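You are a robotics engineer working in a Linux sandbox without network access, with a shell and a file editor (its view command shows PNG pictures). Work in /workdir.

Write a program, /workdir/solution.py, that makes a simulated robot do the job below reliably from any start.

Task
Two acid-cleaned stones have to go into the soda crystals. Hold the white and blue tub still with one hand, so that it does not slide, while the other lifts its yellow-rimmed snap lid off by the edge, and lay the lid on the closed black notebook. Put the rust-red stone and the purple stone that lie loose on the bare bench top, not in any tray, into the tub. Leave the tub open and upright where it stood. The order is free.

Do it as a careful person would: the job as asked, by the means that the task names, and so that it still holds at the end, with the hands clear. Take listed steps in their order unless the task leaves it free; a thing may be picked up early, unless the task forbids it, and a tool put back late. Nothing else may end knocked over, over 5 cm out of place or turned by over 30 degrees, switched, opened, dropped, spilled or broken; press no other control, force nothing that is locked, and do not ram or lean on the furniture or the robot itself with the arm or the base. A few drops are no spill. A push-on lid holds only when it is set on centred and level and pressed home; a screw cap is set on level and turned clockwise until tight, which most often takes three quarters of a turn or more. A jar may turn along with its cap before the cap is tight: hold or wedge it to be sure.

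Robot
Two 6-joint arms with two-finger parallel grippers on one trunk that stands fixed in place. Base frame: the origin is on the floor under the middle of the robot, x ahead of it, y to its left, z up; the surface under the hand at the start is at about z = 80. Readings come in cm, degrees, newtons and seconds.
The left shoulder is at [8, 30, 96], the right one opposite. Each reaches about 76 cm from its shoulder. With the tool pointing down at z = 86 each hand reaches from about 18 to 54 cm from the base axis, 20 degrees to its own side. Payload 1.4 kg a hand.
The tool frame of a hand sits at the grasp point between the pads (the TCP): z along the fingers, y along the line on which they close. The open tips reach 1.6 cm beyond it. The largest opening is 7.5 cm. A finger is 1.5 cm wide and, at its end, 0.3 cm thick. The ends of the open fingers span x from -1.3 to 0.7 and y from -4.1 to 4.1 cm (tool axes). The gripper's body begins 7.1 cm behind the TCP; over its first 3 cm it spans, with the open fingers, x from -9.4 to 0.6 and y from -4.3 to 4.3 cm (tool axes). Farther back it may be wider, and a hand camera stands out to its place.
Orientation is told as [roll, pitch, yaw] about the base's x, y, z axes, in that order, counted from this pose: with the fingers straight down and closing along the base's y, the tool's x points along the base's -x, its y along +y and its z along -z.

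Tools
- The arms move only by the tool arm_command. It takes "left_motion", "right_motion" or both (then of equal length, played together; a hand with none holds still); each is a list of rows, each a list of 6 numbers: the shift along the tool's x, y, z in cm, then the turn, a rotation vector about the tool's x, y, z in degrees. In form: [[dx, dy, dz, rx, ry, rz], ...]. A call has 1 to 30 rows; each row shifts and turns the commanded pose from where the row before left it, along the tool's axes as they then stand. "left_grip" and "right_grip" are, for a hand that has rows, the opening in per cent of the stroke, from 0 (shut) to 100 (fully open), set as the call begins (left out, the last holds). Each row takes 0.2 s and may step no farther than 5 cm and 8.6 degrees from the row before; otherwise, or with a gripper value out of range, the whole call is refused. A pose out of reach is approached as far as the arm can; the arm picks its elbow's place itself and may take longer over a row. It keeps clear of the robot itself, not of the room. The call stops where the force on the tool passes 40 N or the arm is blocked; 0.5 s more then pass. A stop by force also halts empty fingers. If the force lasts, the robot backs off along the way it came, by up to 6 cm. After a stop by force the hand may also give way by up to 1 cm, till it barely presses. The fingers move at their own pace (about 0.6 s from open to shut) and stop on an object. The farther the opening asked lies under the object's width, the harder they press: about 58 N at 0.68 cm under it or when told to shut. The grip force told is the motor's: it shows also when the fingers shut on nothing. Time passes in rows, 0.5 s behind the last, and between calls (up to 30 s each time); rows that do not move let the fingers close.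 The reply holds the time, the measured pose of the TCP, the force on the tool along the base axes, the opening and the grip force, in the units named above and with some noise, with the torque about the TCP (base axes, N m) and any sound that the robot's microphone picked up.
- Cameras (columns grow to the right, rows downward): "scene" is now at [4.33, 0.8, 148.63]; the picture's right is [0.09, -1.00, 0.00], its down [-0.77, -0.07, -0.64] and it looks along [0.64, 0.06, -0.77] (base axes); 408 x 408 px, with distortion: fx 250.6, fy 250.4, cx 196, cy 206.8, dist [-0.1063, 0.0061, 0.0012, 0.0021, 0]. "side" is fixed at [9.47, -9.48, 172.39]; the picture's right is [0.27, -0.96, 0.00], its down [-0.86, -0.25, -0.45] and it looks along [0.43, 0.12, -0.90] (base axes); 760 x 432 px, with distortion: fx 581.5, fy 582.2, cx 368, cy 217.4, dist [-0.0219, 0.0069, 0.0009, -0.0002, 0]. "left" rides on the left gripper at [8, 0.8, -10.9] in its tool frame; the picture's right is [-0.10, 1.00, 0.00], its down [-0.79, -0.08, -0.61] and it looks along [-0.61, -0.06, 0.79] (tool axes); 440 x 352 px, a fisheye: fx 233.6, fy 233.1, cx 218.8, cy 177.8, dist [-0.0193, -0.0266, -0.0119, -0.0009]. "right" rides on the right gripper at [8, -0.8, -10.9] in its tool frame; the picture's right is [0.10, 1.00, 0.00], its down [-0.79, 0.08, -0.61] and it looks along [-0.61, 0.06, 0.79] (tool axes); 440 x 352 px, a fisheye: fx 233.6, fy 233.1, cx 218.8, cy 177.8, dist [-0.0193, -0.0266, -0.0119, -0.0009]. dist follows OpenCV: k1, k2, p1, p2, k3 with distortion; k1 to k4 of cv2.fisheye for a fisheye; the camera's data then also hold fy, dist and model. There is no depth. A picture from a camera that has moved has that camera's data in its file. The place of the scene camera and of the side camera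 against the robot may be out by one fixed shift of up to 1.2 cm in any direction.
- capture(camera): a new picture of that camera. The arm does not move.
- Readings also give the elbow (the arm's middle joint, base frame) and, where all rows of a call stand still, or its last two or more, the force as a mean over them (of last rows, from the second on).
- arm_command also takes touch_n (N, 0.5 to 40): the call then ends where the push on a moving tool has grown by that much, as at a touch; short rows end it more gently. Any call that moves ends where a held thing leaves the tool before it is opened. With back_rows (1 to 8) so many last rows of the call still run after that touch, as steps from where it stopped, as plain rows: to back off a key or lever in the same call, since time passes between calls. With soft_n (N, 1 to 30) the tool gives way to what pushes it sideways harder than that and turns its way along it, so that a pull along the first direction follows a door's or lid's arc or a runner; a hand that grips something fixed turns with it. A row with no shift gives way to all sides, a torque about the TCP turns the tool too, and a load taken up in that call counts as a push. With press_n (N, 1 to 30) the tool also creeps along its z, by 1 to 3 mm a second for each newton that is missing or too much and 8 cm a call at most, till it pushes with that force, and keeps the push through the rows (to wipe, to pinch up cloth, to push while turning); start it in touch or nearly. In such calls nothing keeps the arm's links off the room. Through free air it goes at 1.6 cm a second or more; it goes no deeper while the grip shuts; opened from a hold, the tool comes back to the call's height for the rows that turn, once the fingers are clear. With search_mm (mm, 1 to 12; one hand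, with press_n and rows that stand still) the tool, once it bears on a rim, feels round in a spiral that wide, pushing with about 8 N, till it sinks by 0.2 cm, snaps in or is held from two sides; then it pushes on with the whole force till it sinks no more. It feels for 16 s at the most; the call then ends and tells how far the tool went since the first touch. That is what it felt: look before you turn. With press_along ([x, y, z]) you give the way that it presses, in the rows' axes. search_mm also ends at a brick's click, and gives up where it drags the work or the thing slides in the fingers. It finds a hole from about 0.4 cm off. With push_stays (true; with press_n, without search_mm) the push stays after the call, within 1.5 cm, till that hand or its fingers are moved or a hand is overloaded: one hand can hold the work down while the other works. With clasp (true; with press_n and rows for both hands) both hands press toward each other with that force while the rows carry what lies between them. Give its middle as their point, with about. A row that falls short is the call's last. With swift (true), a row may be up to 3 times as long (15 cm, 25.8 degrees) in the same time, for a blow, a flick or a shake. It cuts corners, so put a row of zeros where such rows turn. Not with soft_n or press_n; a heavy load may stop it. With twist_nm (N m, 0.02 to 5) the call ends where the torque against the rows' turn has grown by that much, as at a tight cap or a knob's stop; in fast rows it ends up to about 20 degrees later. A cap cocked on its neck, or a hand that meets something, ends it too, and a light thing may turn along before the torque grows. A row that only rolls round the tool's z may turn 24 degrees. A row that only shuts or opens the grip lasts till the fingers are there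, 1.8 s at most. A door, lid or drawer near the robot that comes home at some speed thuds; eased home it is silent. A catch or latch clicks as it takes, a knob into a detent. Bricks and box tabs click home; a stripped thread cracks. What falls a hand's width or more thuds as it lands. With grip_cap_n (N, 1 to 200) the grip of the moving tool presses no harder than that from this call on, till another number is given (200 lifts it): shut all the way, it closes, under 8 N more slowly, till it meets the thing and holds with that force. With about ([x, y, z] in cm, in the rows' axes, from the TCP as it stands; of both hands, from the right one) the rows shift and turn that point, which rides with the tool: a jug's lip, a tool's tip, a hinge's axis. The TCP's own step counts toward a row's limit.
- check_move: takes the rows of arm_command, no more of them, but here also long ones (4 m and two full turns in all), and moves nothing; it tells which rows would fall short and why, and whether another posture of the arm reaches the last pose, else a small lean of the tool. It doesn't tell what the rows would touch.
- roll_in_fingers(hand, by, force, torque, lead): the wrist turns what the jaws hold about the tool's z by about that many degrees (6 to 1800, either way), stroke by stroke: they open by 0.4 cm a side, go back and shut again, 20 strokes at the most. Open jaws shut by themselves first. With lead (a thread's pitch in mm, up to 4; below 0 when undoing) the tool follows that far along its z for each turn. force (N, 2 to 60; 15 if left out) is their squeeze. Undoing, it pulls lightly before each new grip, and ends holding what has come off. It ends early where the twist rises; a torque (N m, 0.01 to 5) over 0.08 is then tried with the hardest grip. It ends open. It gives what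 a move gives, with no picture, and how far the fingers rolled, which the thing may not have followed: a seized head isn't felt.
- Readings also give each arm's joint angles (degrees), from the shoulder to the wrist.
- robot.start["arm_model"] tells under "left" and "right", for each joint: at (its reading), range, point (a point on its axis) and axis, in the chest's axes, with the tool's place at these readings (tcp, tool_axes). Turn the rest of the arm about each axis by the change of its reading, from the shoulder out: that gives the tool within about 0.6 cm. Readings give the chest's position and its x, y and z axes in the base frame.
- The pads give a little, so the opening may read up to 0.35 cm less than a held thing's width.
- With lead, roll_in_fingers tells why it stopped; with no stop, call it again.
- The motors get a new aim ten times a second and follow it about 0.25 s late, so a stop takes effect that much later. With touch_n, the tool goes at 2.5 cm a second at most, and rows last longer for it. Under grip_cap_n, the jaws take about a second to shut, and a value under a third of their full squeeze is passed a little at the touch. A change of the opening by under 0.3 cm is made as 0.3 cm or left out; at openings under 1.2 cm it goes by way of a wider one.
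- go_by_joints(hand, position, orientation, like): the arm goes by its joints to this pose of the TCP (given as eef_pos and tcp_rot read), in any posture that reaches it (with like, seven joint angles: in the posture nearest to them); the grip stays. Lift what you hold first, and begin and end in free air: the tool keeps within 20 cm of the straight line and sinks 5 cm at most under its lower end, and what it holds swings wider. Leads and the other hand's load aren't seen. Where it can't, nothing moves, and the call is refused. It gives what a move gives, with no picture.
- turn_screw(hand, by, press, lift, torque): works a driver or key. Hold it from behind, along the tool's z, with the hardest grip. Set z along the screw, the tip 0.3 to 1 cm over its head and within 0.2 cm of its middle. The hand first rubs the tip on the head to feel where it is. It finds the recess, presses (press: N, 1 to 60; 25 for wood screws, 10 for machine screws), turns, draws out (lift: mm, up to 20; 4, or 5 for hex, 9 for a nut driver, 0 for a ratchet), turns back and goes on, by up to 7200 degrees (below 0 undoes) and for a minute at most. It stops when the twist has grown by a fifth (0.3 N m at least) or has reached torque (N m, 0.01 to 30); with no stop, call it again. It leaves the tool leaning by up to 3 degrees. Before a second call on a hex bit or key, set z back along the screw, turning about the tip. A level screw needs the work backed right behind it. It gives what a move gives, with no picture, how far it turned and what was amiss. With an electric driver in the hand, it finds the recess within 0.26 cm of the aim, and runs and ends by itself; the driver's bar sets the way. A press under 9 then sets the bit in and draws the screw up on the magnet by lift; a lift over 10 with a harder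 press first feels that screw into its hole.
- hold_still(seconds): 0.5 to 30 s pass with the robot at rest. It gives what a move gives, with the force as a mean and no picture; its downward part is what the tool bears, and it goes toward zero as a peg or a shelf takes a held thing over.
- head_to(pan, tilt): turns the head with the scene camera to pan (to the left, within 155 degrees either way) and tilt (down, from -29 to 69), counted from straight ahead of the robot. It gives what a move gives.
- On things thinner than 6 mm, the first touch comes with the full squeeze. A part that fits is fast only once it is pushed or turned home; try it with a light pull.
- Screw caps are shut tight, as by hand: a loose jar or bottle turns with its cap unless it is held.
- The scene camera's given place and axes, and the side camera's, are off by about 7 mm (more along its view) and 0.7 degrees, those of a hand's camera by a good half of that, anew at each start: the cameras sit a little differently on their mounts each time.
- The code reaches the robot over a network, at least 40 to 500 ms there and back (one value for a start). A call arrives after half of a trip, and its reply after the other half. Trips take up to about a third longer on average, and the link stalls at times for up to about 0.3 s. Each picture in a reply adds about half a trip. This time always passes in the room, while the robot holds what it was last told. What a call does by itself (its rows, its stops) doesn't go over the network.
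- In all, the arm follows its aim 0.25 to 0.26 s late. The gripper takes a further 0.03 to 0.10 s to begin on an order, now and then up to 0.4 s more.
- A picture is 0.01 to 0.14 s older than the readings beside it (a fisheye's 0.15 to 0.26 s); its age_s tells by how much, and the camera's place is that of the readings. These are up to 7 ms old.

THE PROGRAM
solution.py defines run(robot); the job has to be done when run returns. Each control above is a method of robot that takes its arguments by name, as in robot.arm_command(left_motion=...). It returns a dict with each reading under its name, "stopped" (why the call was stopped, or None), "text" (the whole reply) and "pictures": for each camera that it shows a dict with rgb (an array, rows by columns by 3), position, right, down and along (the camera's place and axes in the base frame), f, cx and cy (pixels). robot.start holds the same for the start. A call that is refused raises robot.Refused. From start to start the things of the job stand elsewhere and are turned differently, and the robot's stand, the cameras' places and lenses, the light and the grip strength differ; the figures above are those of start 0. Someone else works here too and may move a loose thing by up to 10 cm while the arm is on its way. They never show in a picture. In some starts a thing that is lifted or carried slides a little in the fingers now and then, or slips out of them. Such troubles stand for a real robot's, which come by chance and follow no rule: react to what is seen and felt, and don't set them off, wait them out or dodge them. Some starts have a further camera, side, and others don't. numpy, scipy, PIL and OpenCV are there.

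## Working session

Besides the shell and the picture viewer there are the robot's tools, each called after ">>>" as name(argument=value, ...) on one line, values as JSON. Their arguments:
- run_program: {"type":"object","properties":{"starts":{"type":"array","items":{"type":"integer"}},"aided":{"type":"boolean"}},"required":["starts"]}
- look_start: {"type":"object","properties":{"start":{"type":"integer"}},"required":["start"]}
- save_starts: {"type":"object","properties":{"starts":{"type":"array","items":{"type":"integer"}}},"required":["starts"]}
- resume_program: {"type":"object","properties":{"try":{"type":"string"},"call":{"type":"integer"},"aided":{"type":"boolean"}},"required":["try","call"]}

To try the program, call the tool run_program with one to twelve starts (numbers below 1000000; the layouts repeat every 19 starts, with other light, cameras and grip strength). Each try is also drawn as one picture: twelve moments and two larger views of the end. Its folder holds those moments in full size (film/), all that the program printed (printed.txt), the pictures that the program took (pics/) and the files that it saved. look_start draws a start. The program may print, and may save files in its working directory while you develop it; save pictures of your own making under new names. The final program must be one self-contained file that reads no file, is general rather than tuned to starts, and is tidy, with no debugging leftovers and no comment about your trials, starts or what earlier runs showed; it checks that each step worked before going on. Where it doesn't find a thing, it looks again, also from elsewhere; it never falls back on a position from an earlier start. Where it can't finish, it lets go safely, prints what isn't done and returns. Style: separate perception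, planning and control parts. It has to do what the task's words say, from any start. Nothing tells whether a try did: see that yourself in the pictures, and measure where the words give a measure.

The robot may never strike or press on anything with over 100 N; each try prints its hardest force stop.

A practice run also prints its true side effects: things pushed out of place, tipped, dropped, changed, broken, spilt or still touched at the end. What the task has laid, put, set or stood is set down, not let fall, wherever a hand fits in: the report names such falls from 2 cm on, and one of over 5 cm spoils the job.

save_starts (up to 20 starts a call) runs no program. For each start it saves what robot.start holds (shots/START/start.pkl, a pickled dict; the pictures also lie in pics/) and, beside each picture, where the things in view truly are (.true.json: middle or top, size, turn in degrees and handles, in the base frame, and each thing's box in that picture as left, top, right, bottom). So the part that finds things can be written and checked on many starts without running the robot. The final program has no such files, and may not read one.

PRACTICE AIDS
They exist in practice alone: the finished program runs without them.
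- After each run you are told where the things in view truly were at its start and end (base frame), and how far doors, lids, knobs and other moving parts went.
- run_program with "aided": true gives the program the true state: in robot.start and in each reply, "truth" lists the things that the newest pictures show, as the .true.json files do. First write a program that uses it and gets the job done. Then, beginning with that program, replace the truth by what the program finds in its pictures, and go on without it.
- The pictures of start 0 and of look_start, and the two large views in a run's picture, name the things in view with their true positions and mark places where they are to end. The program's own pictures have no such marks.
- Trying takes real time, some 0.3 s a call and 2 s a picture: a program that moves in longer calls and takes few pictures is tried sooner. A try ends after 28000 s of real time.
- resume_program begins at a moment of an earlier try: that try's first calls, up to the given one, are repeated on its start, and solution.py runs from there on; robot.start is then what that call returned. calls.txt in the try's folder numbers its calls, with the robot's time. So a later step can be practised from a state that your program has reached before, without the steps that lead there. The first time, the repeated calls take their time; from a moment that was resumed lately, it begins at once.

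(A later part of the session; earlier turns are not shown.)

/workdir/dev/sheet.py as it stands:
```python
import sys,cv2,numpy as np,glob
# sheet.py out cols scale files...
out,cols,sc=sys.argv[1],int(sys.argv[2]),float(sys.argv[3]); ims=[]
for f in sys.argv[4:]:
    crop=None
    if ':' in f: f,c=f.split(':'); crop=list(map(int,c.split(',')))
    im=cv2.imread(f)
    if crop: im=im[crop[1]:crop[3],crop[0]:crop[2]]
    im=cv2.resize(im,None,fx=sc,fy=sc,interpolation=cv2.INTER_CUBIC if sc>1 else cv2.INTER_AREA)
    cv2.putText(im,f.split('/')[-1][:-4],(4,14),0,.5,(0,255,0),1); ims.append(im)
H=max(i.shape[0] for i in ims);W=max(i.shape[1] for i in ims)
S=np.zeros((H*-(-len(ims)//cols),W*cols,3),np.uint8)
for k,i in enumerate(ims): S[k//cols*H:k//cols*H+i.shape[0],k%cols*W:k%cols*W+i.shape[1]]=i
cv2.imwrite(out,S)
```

View /workdir/v/a.png

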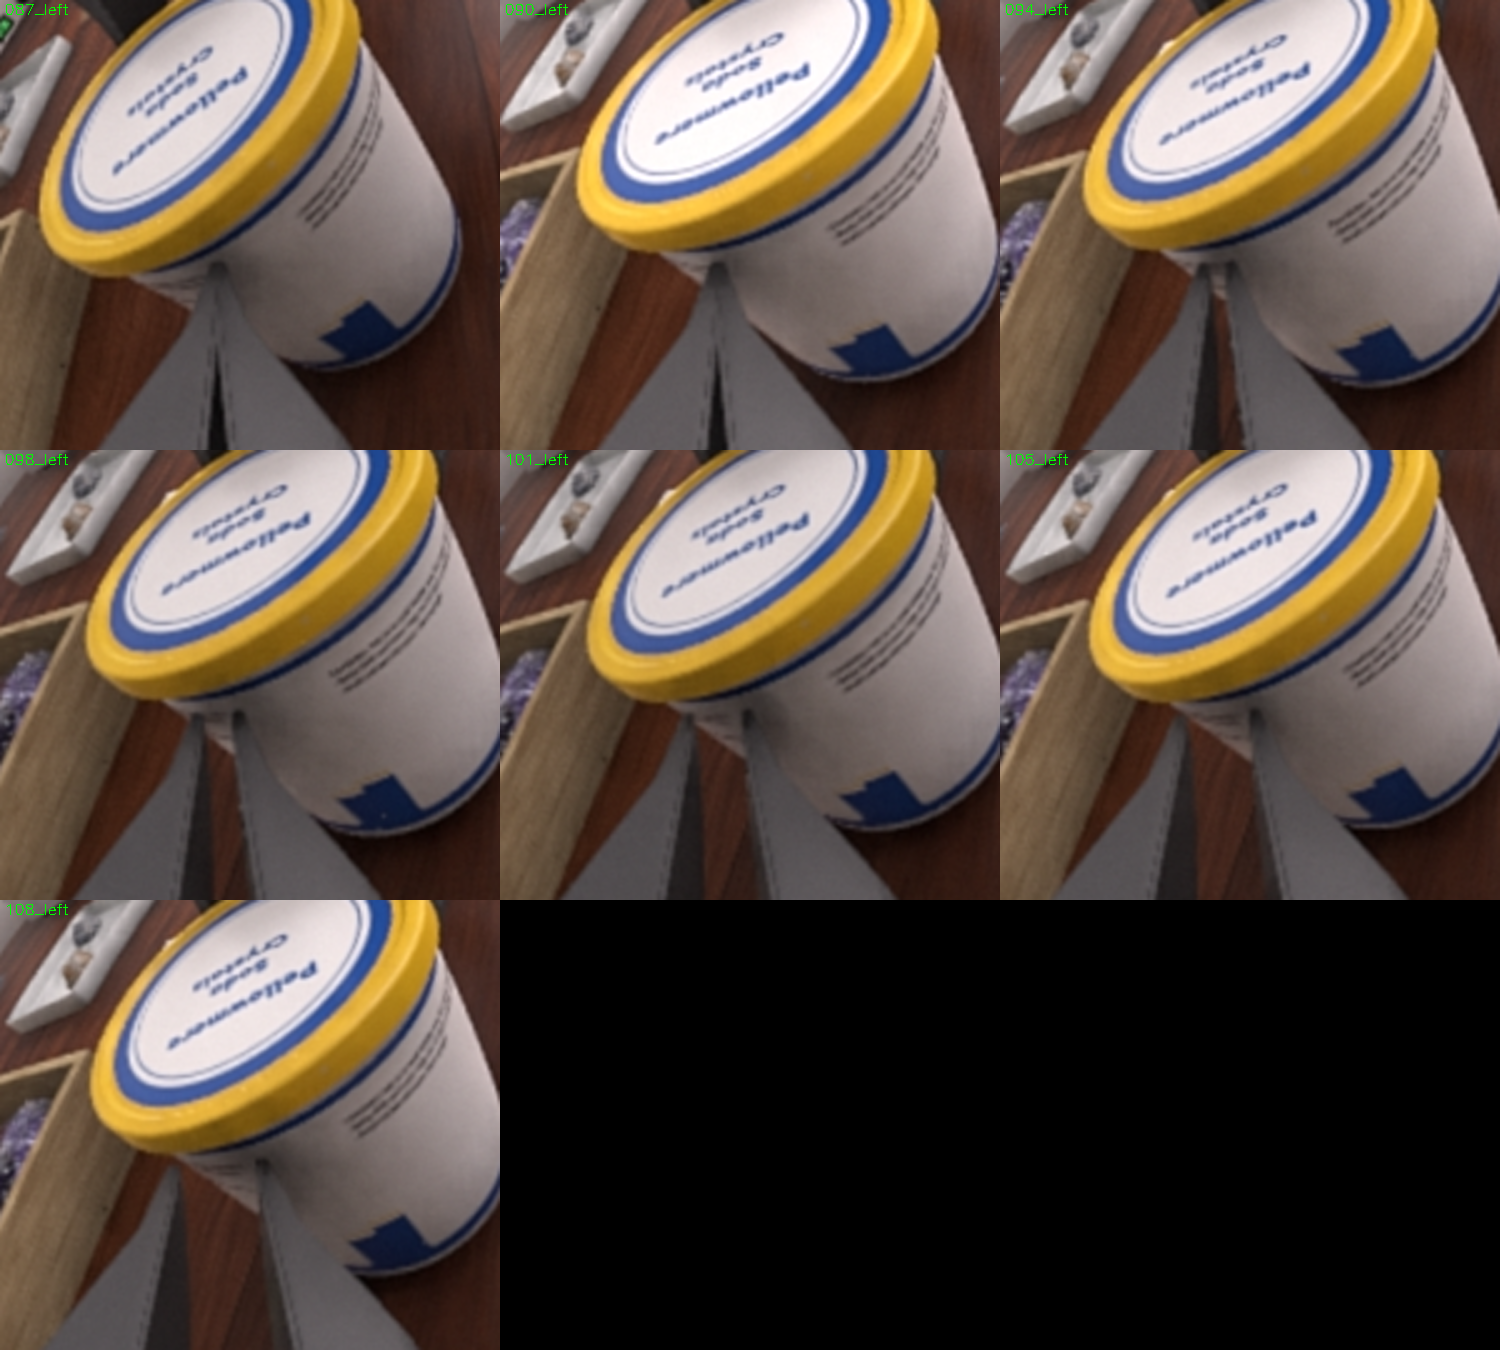

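```bash
cd /workdir; ls; ls dev runs; cat dev/base1.py
```

```text
crop.py
dev
mont.py
pics
runs
shots
solution.py
start0
tbl.py
v
dev:
base0.py
base1.py
cam.py
kin.py
last.sh
mk.sh
sheet.py
stat.py
t1.py
t2.py
t3.py
t4.py
tubfit.py
xp.py

runs:
002_start0
003_start0
004_start0
005_start0
006_start0
007_start0
008_start0
009_start0
010_start0
011_start0
012_start0
013_start0
014_start0
015_start0
016_start0
017_start0
018_start0
019_start0
020_start0
021_start0
022_start0
023_start0
024_start0
025_start0
import numpy as np, pickle, time, cv2
from scipy.spatial.transform import Rotation as Rot
from scipy.optimize import least_squares
np.set_printoptions(precision=2,suppress=True,linewidth=200)
R0=np.diag([-1.,1.,-1.]); UP=np.array([0,0,1.])
def rot(v): return cv2.Rodrigues(np.asarray(v,float))[0]
def rotvec(R): return Rot.from_matrix(R).as_rotvec()
def from_rpy(r): return Rot.from_euler('xyz',r,degrees=True).as_matrix()@R0
def to_rpy(R): return Rot.from_matrix(R@R0.T).as_euler('xyz',degrees=True)
def unit(v): return np.asarray(v,float)/np.linalg.norm(v)
def heading(az): return np.array([np.cos(np.radians(az)),np.sin(np.radians(az)),0])
def frame(z,x):
    z=unit(z); x=np.array(x,float); x=unit(x-z*(x@z))
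    return np.c_[x,np.cross(z,x),z]
def aim(az,dip,roll=0):
    """tool z at azimuth az, dip degrees below level; roll 0: camera below"""
    d=heading(az); c,s=np.cos(np.radians(dip)),np.sin(np.radians(dip))
    return frame(d*c-UP*s,-d*s-UP*c)@rot([0,0,np.radians(roll)])
class Kin:
    def __init__(s,m,chest=(0,0,96)):
        k=[i for i,a in enumerate(m['axis']) if np.linalg.norm(a)>.5]
        s.k=k
        s.at=np.array(m['at'])[k]; s.rng=np.array(m['range'])[k]
        s.pt=np.array(m['point'])[k]+chest; s.ax=np.array(m['axis'])[k]
        s.ax/=np.linalg.norm(s.ax,axis=1)[:,None]
        s.tcp=np.array(m['tcp'])+chest; s.R=Rot.from_matrix(np.array(m['tool_axes']).T).as_matrix()
    def fk(s,q,full=False):
        R=np.eye(3); t=np.zeros(3); P=[];A=[]
        for i in range(6):
            P.append(R@s.pt[i]+t); A.append(R@s.ax[i])
            r=rot(s.ax[i]*np.radians(q[i]-s.at[i]))
            t=t+R@(s.pt[i]-r@s.pt[i]); R=R@r
        p=R@s.tcp+t
        if full: return p,R@s.R,np.array(P),np.array(A)
        return p,R@s.R
    def ik1(s,p,R,q0,n=50,margin=3):
        q=np.array(q0,float)
        for _ in range(n):
            pp,RR,P,A=s.fk(q,True)
            e=np.r_[p-pp,20*rotvec(R@RR.T)]
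            if np.linalg.norm(e)<.02: break
            J=np.vstack([np.cross(A,pp-P).T,20*A.T])
            dq=np.degrees(np.linalg.solve(J.T@J+1.0*np.eye(6),J.T@e))
            dq*=min(1,20/abs(dq).max())
            q=np.clip(q+dq,s.rng[:,0]+margin,s.rng[:,1]-margin)
        return q,np.linalg.norm(e)
    def ik(s,p,R,q0=None):
        for g in ([] if q0 is None else [q0])+[[0,20,100,0,90,r] for r in (0,90,-90)]:
            q,e=s.ik1(p,R,g)
            if e<.1: return q
def rows_between(p0,Ra,p1,Rb,step=3.,turn=6.,n=None):
    w=rotvec(Ra.T@Rb)
    n=n or max(1,int(np.ceil(max(np.linalg.norm(p1-p0)/step,np.degrees(np.linalg.norm(w))/turn))))
    return [list(map(float,np.r_[(Ra@rot(w*i/n)).T@(p1-p0)/n,np.degrees(w)/n])) for i in range(n)]
Z=[0.]*6
class Bot:
    def __init__(s,robot):
        s.robot=robot; s.r=robot.start; s.log=[]
        m=robot.start.get('arm_model') or MODEL
        s.kin={h:Kin(m[h]) for h in ('left','right')}
        s.truth={}; s.note(robot.start)
    def note(s,r):
        if 'left_eef_pos' in r: s.r=r
        for t in r.get('truth') or []: s.truth[t['name']]=t
        return r
    def pose(s,h): return np.array(s.r[h+'_eef_pos']),from_rpy(s.r[h+'_tcp_rot'])
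    def q(s,h): return np.array(s.r[h+'_joint angles'])[s.kin[h].k]
    def show(s,tag,hs=('left','right')):
        r=s.r
        print(f"{tag} t={r['t']}",*[f"| {h[0]} {r[h+'_eef_pos']} {r[h+'_tcp_rot']} F{r.get(h+'_mean force',r[h+'_ft_force'])} w{r[h+'_gripper_width']} g{r[h+'_grip_force']}" for h in hs],r['stopped'] or '',[l for l in r['text'].split('\n') if 'sound' in l or 'hear' in l or 'micro' in l] or '')
    def send(s,h,rows,grip=None,**kw):
        for i in range(0,len(rows),30):
            a={h+'_motion':rows[i:i+30]}
            if grip is not None: a[h+'_grip']=grip
            r=s.note(s.robot.arm_command(**a,**kw))
            if r['stopped']: print('STOP',r['stopped']); break
        return r
    def line(s,h,p,R=None,step=3.,**kw):
        p0,Ra=s.pose(h)
        return s.send(h,rows_between(p0,Ra,np.array(p,float),Ra if R is None else R,step),**kw)
    def shift(s,h,d,step=3.,**kw): return s.line(h,s.pose(h)[0]+d,None,step,**kw)
    def joints(s,h,q1,**kw):
        q0=s.q(h); K=s.kin[h]; n=2
        while True:
            P=[K.fk(q0+(q1-q0)*u) for u in np.linspace(0,1,n+1)]
            rows=[rows_between(*a,*b,n=1)[0] for a,b in zip(P,P[1:])]
            A=np.array(rows)
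            if np.linalg.norm(A[:,:3],axis=1).max()<3.5 and np.linalg.norm(A[:,3:],axis=1).max()<7: break
            n+=1
        return s.send(h,rows,**kw)
    def go(s,h,p,R,fix=True,**kw):
        q=s.kin[h].ik(np.array(p,float),R,s.q(h))
        if q is None: raise RuntimeError(f'unreachable {h} {p}')
        r=s.joints(h,q,**kw)
        if fix: r=s.line(h,p,R)
        return r
    def cap(s,c,tag=''):
        r=s.note(s.robot.capture(camera=c)); pic=r['pictures'][c]
        s.log.append(dict(tag=tag,cam=c,pic=pic,r={k:v for k,v in s.r.items() if k!='pictures'},truth=r.get('truth')))
        pickle.dump(s.log,open('log.pkl','wb'))
        return pic
MODEL={'left': {'at': [-0.29, 26.53, 0.0, 92.95, 61.02, 89.59, -0.36], 'range': [[-148.0, 173.0], [-88.0, 118.0], [0.0, 0.0], [2.0, 175.0], [-88.0, 88.0], [2.0, 178.0], [-118.0, 118.0]], 'point': [[6.0, 30.0, -4.09], [8.0, 30.01, 0.0], [8.0, 30.01, 0.0], [19.79, 30.07, 23.62], [44.07, 30.19, 16.79], [47.96, 30.21, 9.35], [43.98, 30.17, 5.86]], 'axis': [[0.0, 0.0, -1.0], [-0.0051, 1.0, 0.0], [0.0, 0.0, 0.0], [-0.0051, 1.0, 0.0], [-0.0051, 1.0, 0.0], [1.0, 0.0051, -0.0087], [0.0087, 0.0072, 0.9999]], 'slides': [False, False, False, False, False, False, False], 'tcp': [39.46, 30.08, -7.2], 'tool_axes': [[-1.0, 0.0011, 0.0087], [0.0011, 1.0, -0.0072], [-0.0087, -0.0072, -0.9999]]}, 'right': {'at': [-0.12, 26.76, 0.0, 93.24, 59.47, 89.59, -0.26], 'range': [[-148.0, 173.0], [-88.0, 118.0], [0.0, 0.0], [2.0, 175.0], [-88.0, 88.0], [2.0, 178.0], [-118.0, 118.0]], 'point': [[6.0, -30.0, -4.09], [8.0, -30.0, 0.0], [8.0, -30.0, 0.0], [19.89, -30.03, 23.57], [44.11, -30.08, 16.52], [48.12, -30.09, 9.15], [44.21, -30.06, 5.59]], 'axis': [[0.0, 0.0, 1.0], [0.0021, 1.0, 0.0], [0.0, 0.0, 0.0], [0.0021, 1.0, 0.0], [0.0021, 1.0, 0.0], [-1.0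, 0.0021, -0.0092], [0.0092, 0.0071, -0.9999]], 'slides': [False, False, False, False, False, False, False], 'tcp': [39.93, -29.97, -7.55], 'tool_axes': [[-1.0, -0.0023, -0.0092], [-0.0024, 1.0, 0.0071], [0.0092, 0.0071, -0.9999]]}}
```

```bash
cd /workdir; cat dev/xp.py; cat dev/cam.py; cat dev/tubfit.py; cat dev/mk.sh dev/last.sh
```

```text
def look(b,h,c,tag='',span=45):
    b.send(h,[Z]); v=View(b.cap(h,tag))
    F=fit_tub(v,coarse_tub(v,c,span)[0] if span else c)
    p,R=b.pose(h); A=F['A']
    F['tcp']=(p-F['c'])@A; F['Rt']=A.T@R
    z=F['Rt'][:,2]
    print(f"  look {h} {tag}: foot {F['c']} tilt {np.degrees(F['a'])} good {F['good']}/{F['total']} tcp in tub {F['tcp']} r={np.hypot(*F['tcp'][:2]):.2f} az {np.degrees(np.arctan2(z[1],z[0])):.1f} dip {np.degrees(-np.arcsin(z[2])):.1f}")
    return F
def tr(b,tag,cam='side'):
    b.cap(cam,tag)
    print('  truth',tag,*[(n[:4],b.truth[n]['centre'],b.truth[n]['tilt'],b.truth[n]['yaw']) for n in ('soda crystals tub','lid') if n in b.truth])
def servo(b,h,F,p,R,**kw):
    return b.line(h,F['c']+F['A']@p,F['A']@R,**kw)
def jac(K,q):
    p,R,P,A=K.fk(q,True); return np.vstack([np.cross(A,p-P).T/100,A.T])
def wrench(b,h): return np.r_[b.r.get(h+'_mean force',b.r[h+'_ft_force']),b.r[h+'_ft_torque']]
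KP=np.array([80,80,80,10,10,10.])
class Spring:
    def __init__(s,b,h):
        s.b,s.h=b,h; s.K=b.kin[h]; s.q=b.q(h); s.qc=s.q.copy()
    def rows(s,F,M=(0,0,0),n=4,dp=(0,0,0),dr=(0,0,0)):
        p,R=s.K.fk(s.q); R=rot(np.radians(dr))@R; q=s.K.ik1(p+dp,R,s.q,margin=0)[0]
        W=np.r_[F,np.cross(R[:,2]*.014,F)+M]
        qc=q+np.degrees(jac(s.K,q).T@W/KP)
        P=[s.K.fk(s.qc+(qc-s.qc)*u) for u in np.linspace(0,1,n+1)]; s.qc=qc
        return [rows_between(*a,*c,n=1)[0] for a,c in zip(P,P[1:])]
def both(b,l,r,rest=3,**kw):
    x=b.note(b.robot.arm_command(left_motion=l+[Z]*rest,right_motion=r+[Z]*rest,**kw))
    if x['stopped']: print('STOP',x['stopped'])
    if 'short' in x['text'] or 'clear' in x['text']: print(x['text'])
def pinch_pose(phi,AL,DL,r,hgt,w):
    R=aim(AL,DL,-90); yup=R[:,1]*np.sign(R[2,1])
    return heading(phi)*r+UP*hgt-1.6*R[:,2]+w/2*yup,R
def thumb_pose(phi,az,dip,lead,r,hgt,w):
    n=heading(phi); z=aim(az,dip)[:,2]
    a=unit(UP-z*z[2]); c=np.cross(z,a)
    T=np.radians(np.arange(-80,80,.25)); Y=np.cos(T)[:,None]*a+np.sin(T)[:,None]*c
    up=Y[abs(Y@n-np.sin(np.radians(lead+2.7))).argmin()]
    R0_=aim(az,dip,-90); s=np.sign(R0_[2,1]); y=up*s; R=np.c_[np.cross(y,z),y,z]
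    tip=R@[.7,0,1.6]-up*(w/2+.3)
    return n*r+UP*hgt-tip,R
def tips(F,w):
    R=F['Rt']; up=R[:,1]*np.sign(R[2,1]); o=[]
    for s in (-1,1):
        t=F['tcp']+R@[.7,0,1.6]+s*up*(w/2+.3); o.append(f"phi {np.degrees(np.arctan2(t[1],t[0])):.1f} gap {np.hypot(*t[:2])-5-.05*t[2]:.2f} h {t[2]:.2f}")
    print('     tips',o)
class View:
    def __init__(s,pic):
        s.rgb=np.asarray(pic['rgb']); s.p=np.array(pic['position'],float)
        s.R=Rot.from_matrix(np.c_[pic['right'],pic['down'],pic['along']]).as_matrix()
        s.f=np.array([pic['f'],pic.get('fy',pic['f'])]); s.c=np.array([pic['cx'],pic['cy']])
        s.k=np.array(pic.get('dist',[0]*5),float); s.fish=pic.get('model')=='fisheye'
    def lens(s,X):
        k=s.k
        if s.fish:
            r=np.hypot(X[...,0],X[...,1])+1e-9; t=np.minimum(np.arctan2(r,X[...,2]),1.3); t2=t*t
            d=X[...,:2]*(t*(1+t2*(k[0]+t2*(k[1]+t2*(k[2]+t2*k[3]))))/r)[...,None]
        else:
            z=np.maximum(X[...,2],1e-3); x,y=X[...,0]/z,X[...,1]/z; r2=np.minimum(x*x+y*y,2.5)
            g=1+r2*(k[0]+r2*(k[1]+r2*k[4]))
            d=np.stack([x*g+2*k[2]*x*y+k[3]*(r2+2*x*x),y*g+k[2]*(r2+2*y*y)+2*k[3]*x*y],-1)
        return d*s.f+s.c
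    def project(s,P): return s.lens((np.asarray(P,float)-s.p)@s.R)
    def rays_cam(s,uv):
        uv=np.asarray(uv,float); d=(uv-s.c)/s.f; k=s.k
        if s.fish:
            r=np.linalg.norm(d,axis=-1)+1e-9
            T=np.linspace(0,1.3,400); t2=T*T
            t=np.interp(r,np.maximum.accumulate(T*(1+t2*(k[0]+t2*(k[1]+t2*(k[2]+t2*k[3]))))),T)
            return np.concatenate([d*(np.sin(t)/r)[...,None],np.cos(t)[...,None]],-1)
        X=np.concatenate([d,np.ones(d.shape[:-1]+(1,))],-1)
        for _ in range(12): X[...,:2]+=(uv-s.lens(X))/s.f
        return X/np.linalg.norm(X,axis=-1,keepdims=True)
    def rays(s,uv): return s.rays_cam(uv)@s.R.T
    def on_plane(s,uv,z):
        d=s.rays(uv); return s.p+d*((z-s.p[2])/np.minimum(d[...,2],-1e-6))[...,None]
def sample(img,uv):
    uv=np.asarray(uv,np.float32); sh=uv.shape[:-1]
    if uv.ndim==2: uv=uv[None]
    o=cv2.remap(img,uv[...,0],uv[...,1],cv2.INTER_LINEAR,borderMode=cv2.BORDER_CONSTANT)
    return o.reshape(sh+img.shape[2:])
# tub profile, heights from its foot
SH=dict(lid_r=5.84,lid_lo=10.23,lid_hi=11.08,top_r=5.8,ring_o=4.88,ring_i=4.26,ring_z=10.92,stripe_z=9.5,foot_r=5.0,rim_r=5.53,foot_z=0.0)
def channels(rgb):
    f=rgb.astype(np.float32)
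    return dict(yellow=f[...,1]-f[...,2],blue=f[...,2]-f[...,0],red=f[...,0],light=f[...,2])
def tub_points(v,c,A,S,n=72,lid=True):
    """c foot centre, A axes. -> list of (local points, local tangents, outward hint, channel, kind)"""
    e=(v.p-c)@A; th=np.linspace(0,2*np.pi,n,endpoint=False)
    U=np.c_[np.cos(th),np.sin(th),0*th]; T=np.c_[-np.sin(th),np.cos(th),0*th]
    out=[]
    def ring(r,z,sel,hint,ch,kind='step'):
        P=U*r+UP*z
        if sel.any(): out.append((P[sel],T[sel],np.broadcast_to(hint,P.shape)[sel],ch,kind))
    def facing(r): return U@e-r
    rho=np.hypot(*e[:2]); wall=lambda z:S['foot_r']+(S['rim_r']-S['foot_r'])*z/10.7
    def clear(r,z):   # not hidden by the skirt
        if e[2]<=S['lid_lo']: return np.ones(n,bool)
        P=U*r+UP*z; Q=P+(e-P)*((S['lid_lo']-z-.25)/(e[2]-z))
        return np.hypot(Q[:,0],Q[:,1])>S['lid_r'] if lid else np.ones(n,bool)
    if lid:
        above=e[2]>S['lid_hi']
        ring(S['lid_r'],S['lid_lo'],facing(S['lid_r'])>.15*rho,-UP,'yellow')
        if above: ring(S['top_r'],S['lid_hi'],facing(S['lid_r'])<0,U,'yellow')
        else: ring(S['top_r'],S['lid_hi'],facing(S['lid_r'])>.15*rho,UP,'yellow')
        if e[2]-S['lid_hi']>.3*rho:
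            ring(S['ring_o'],S['ring_z'],th>=0,-U,'yellow')
            ring(S['ring_i'],S['ring_z'],th>=0,U,'red')
    r=wall(S['stripe_z']); ring(r,S['stripe_z'],(facing(r)>.2*rho)&clear(r,S['stripe_z']),UP,'red','line')
    r=S['foot_r']; ring(r,S['foot_z'],(facing(r)>.2*rho)&clear(r,0),-UP,'light')
    zs=np.linspace(1,8.5,12); k=(S['rim_r']-S['foot_r'])/10.7
    co=(S['foot_r']+k*e[2])/rho
    if co<.9:
      for sg in (1,-1):
        a=np.arctan2(e[1],e[0])+sg*np.arccos(co); u=np.array([np.cos(a),np.sin(a),0])
        P=u*wall(zs)[:,None]+UP*zs[:,None]
        ok=np.ones(len(zs),bool)
        if lid and e[2]>S['lid_lo']:
            Q=P+(e-P)*((S['lid_lo']-zs-.3)/(e[2]-zs))[:,None]; ok=np.hypot(Q[:,0],Q[:,1])>S['lid_r']
        if ok.any(): out.append((P[ok],np.tile(UP+k*u,(len(zs),1))[ok],np.tile(u,(len(zs),1))[ok],'light','step'))
    return out
def find_edges(v,ch,c,A,S,w,mask=None,lid=True):
    res=[]; s=np.arange(-w-2,w+2.01,.5)
    for gi,(P,T,H,name,kind) in enumerate(tub_points(v,c,A,S,lid=lid)):
        X=c+P@A.T; uv=v.project(X); t=v.project(X+.05*T@A.T)-uv; t/=np.linalg.norm(t,axis=1)[:,None]
        nrm=np.c_[-t[:,1],t[:,0]]; nrm*=np.sign(((v.project(X+.05*H@A.T)-uv)*nrm).sum(1))[:,None]
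        G=uv[:,None]+s[None,:,None]*nrm[:,None]
        pr=sum(sample(ch[name],G+o*t[:,None]) for o in (-1,0,1))/3
        g=pr[:,2:-6]-pr[:,6:-2] if kind=='step' else np.minimum(pr[:,:-8],pr[:,8:])-pr[:,4:-4]
        if kind=='line': g=np.where(g>0,(pr[:,:-8]+pr[:,8:])/2-pr[:,4:-4],g)
        k=np.clip(g.argmax(1),1,g.shape[1]-2); i=np.arange(len(k)); a,b_,d=g[i,k-1],g[i,k],g[i,k+1]
        off=s[4:-4][k]+.5*np.clip(.5*(a-d)/np.minimum(a-2*b_+d,-1e-6),-1,1)
        ok=(b_>10)&(b_>=a)&(b_>=d); E=uv+off[:,None]*nrm
        h,wd=ch[name].shape; ok&=(E[:,0]>3)&(E[:,0]<wd-4)&(E[:,1]>3)&(E[:,1]<h-4)
        if mask is not None: ok&=sample(mask,E)<.1
        res.append((P[ok],E[ok],nrm[ok],len(P),name,kind))
    return res
def tilt(a): return rot([a[0],a[1],0])
def fit_tub(v,c,S=SH,mask=None,lid=True,free_tilt=True,widths=(8,5,3,2,2),a=(0,0)):
    ch=channels(v.rgb); x=np.r_[c,a]
    for w in widths:
        E=find_edges(v,ch,x[:3],tilt(x[3:]),S,w,mask,lid)
        P,uv,N=(np.vstack([e[i] for e in E]) for i in range(3))
        if len(P)<12: return None
        f=lambda x:np.r_[((v.project(x[:3]+P@tilt(x[3:]).T)-uv)*N).sum(1),x[3:]*(5 if free_tilt else 1e3)]
        x=least_squares(f,x,loss='cauchy',f_scale=max(.5,w/4)).x
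    r=f(x)[:-2]
    return dict(c=x[:3],a=x[3:],A=tilt(x[3:]),good=(abs(r)<1).sum(),total=sum(e[3] for e in E),rms=np.sqrt(np.mean(r[abs(r)<1.5]**2)),E=E)
def yellow_mask(rgb):
    f=cv2.GaussianBlur(rgb,(0,0),.7).astype(np.float32); R,G,B=f[...,0],f[...,1],f[...,2]
    return ((G-B)>.4*G)&(G>.62*R)&(G<1.08*R)&(G-B>28)
def coarse_tub(v,c,span=45):
    """turn the view's ray to where the lid's rim matches the yellow pixels"""
    m=cv2.GaussianBlur(yellow_mask(v.rgb).astype(np.float32),(0,0),2)
    th=np.linspace(0,2*np.pi,60,endpoint=False); U=np.c_[np.cos(th),np.sin(th),0*th]
    top=c+UP*10.8; d=top-v.p; D=np.linalg.norm(d); z=d/D; x=unit(np.cross(z,[1e-3,0,1])); y=np.cross(z,x)
    g=np.arange(-span,span+1,2.)/v.f[0]*D; best=(-1,c)
    for k in (.92,1,1.08):
        O=(g[:,None,None]*x+g[None,:,None]*y).reshape(-1,3)+d*(k-1)
        sc=sample(m,v.project(top+O[:,None]+5.5*U[None])).mean(1)
        i=sc.argmax()
        if sc[i]>best[0]: best=(sc[i],c+O[i])
    return best[1],best[0]
def draw_fit(v,F,sc=2):
    im=cv2.resize(v.rgb[...,::-1],None,fx=sc,fy=sc,interpolation=cv2.INTER_CUBIC)
    for P,E,N,*_ in F['E']:
        for p,e in zip(v.project(F['c']+P@F['A'].T),E):
            cv2.circle(im,tuple(int(round(a)) for a in (e+.5)*sc-.5),1,(0,0,255),-1); cv2.circle(im,tuple(int(round(a)) for a in (p+.5)*sc-.5),1,(0,255,0),-1)
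    return im
#!/bin/bash
cd /workdir/dev; cat base1.py cam.py tubfit.py xp.py - > ../solution.py
#!/bin/bash
# last.sh run n : sheet of last n pictures
cd /workdir; R=$(ls -d runs/$1*); A=()
for f in $(ls $R/pics/*.png | grep -v /000_ | grep -E "${4:-.}" | tail -$2); do case $f in *side*) A+=("$f:${CROP:-100,40,540,392}");; *) A+=("$f");; esac; done
python3 dev/sheet.py v/a.png ${COLS:-3} ${3:-1.2} "${A[@]}"
```

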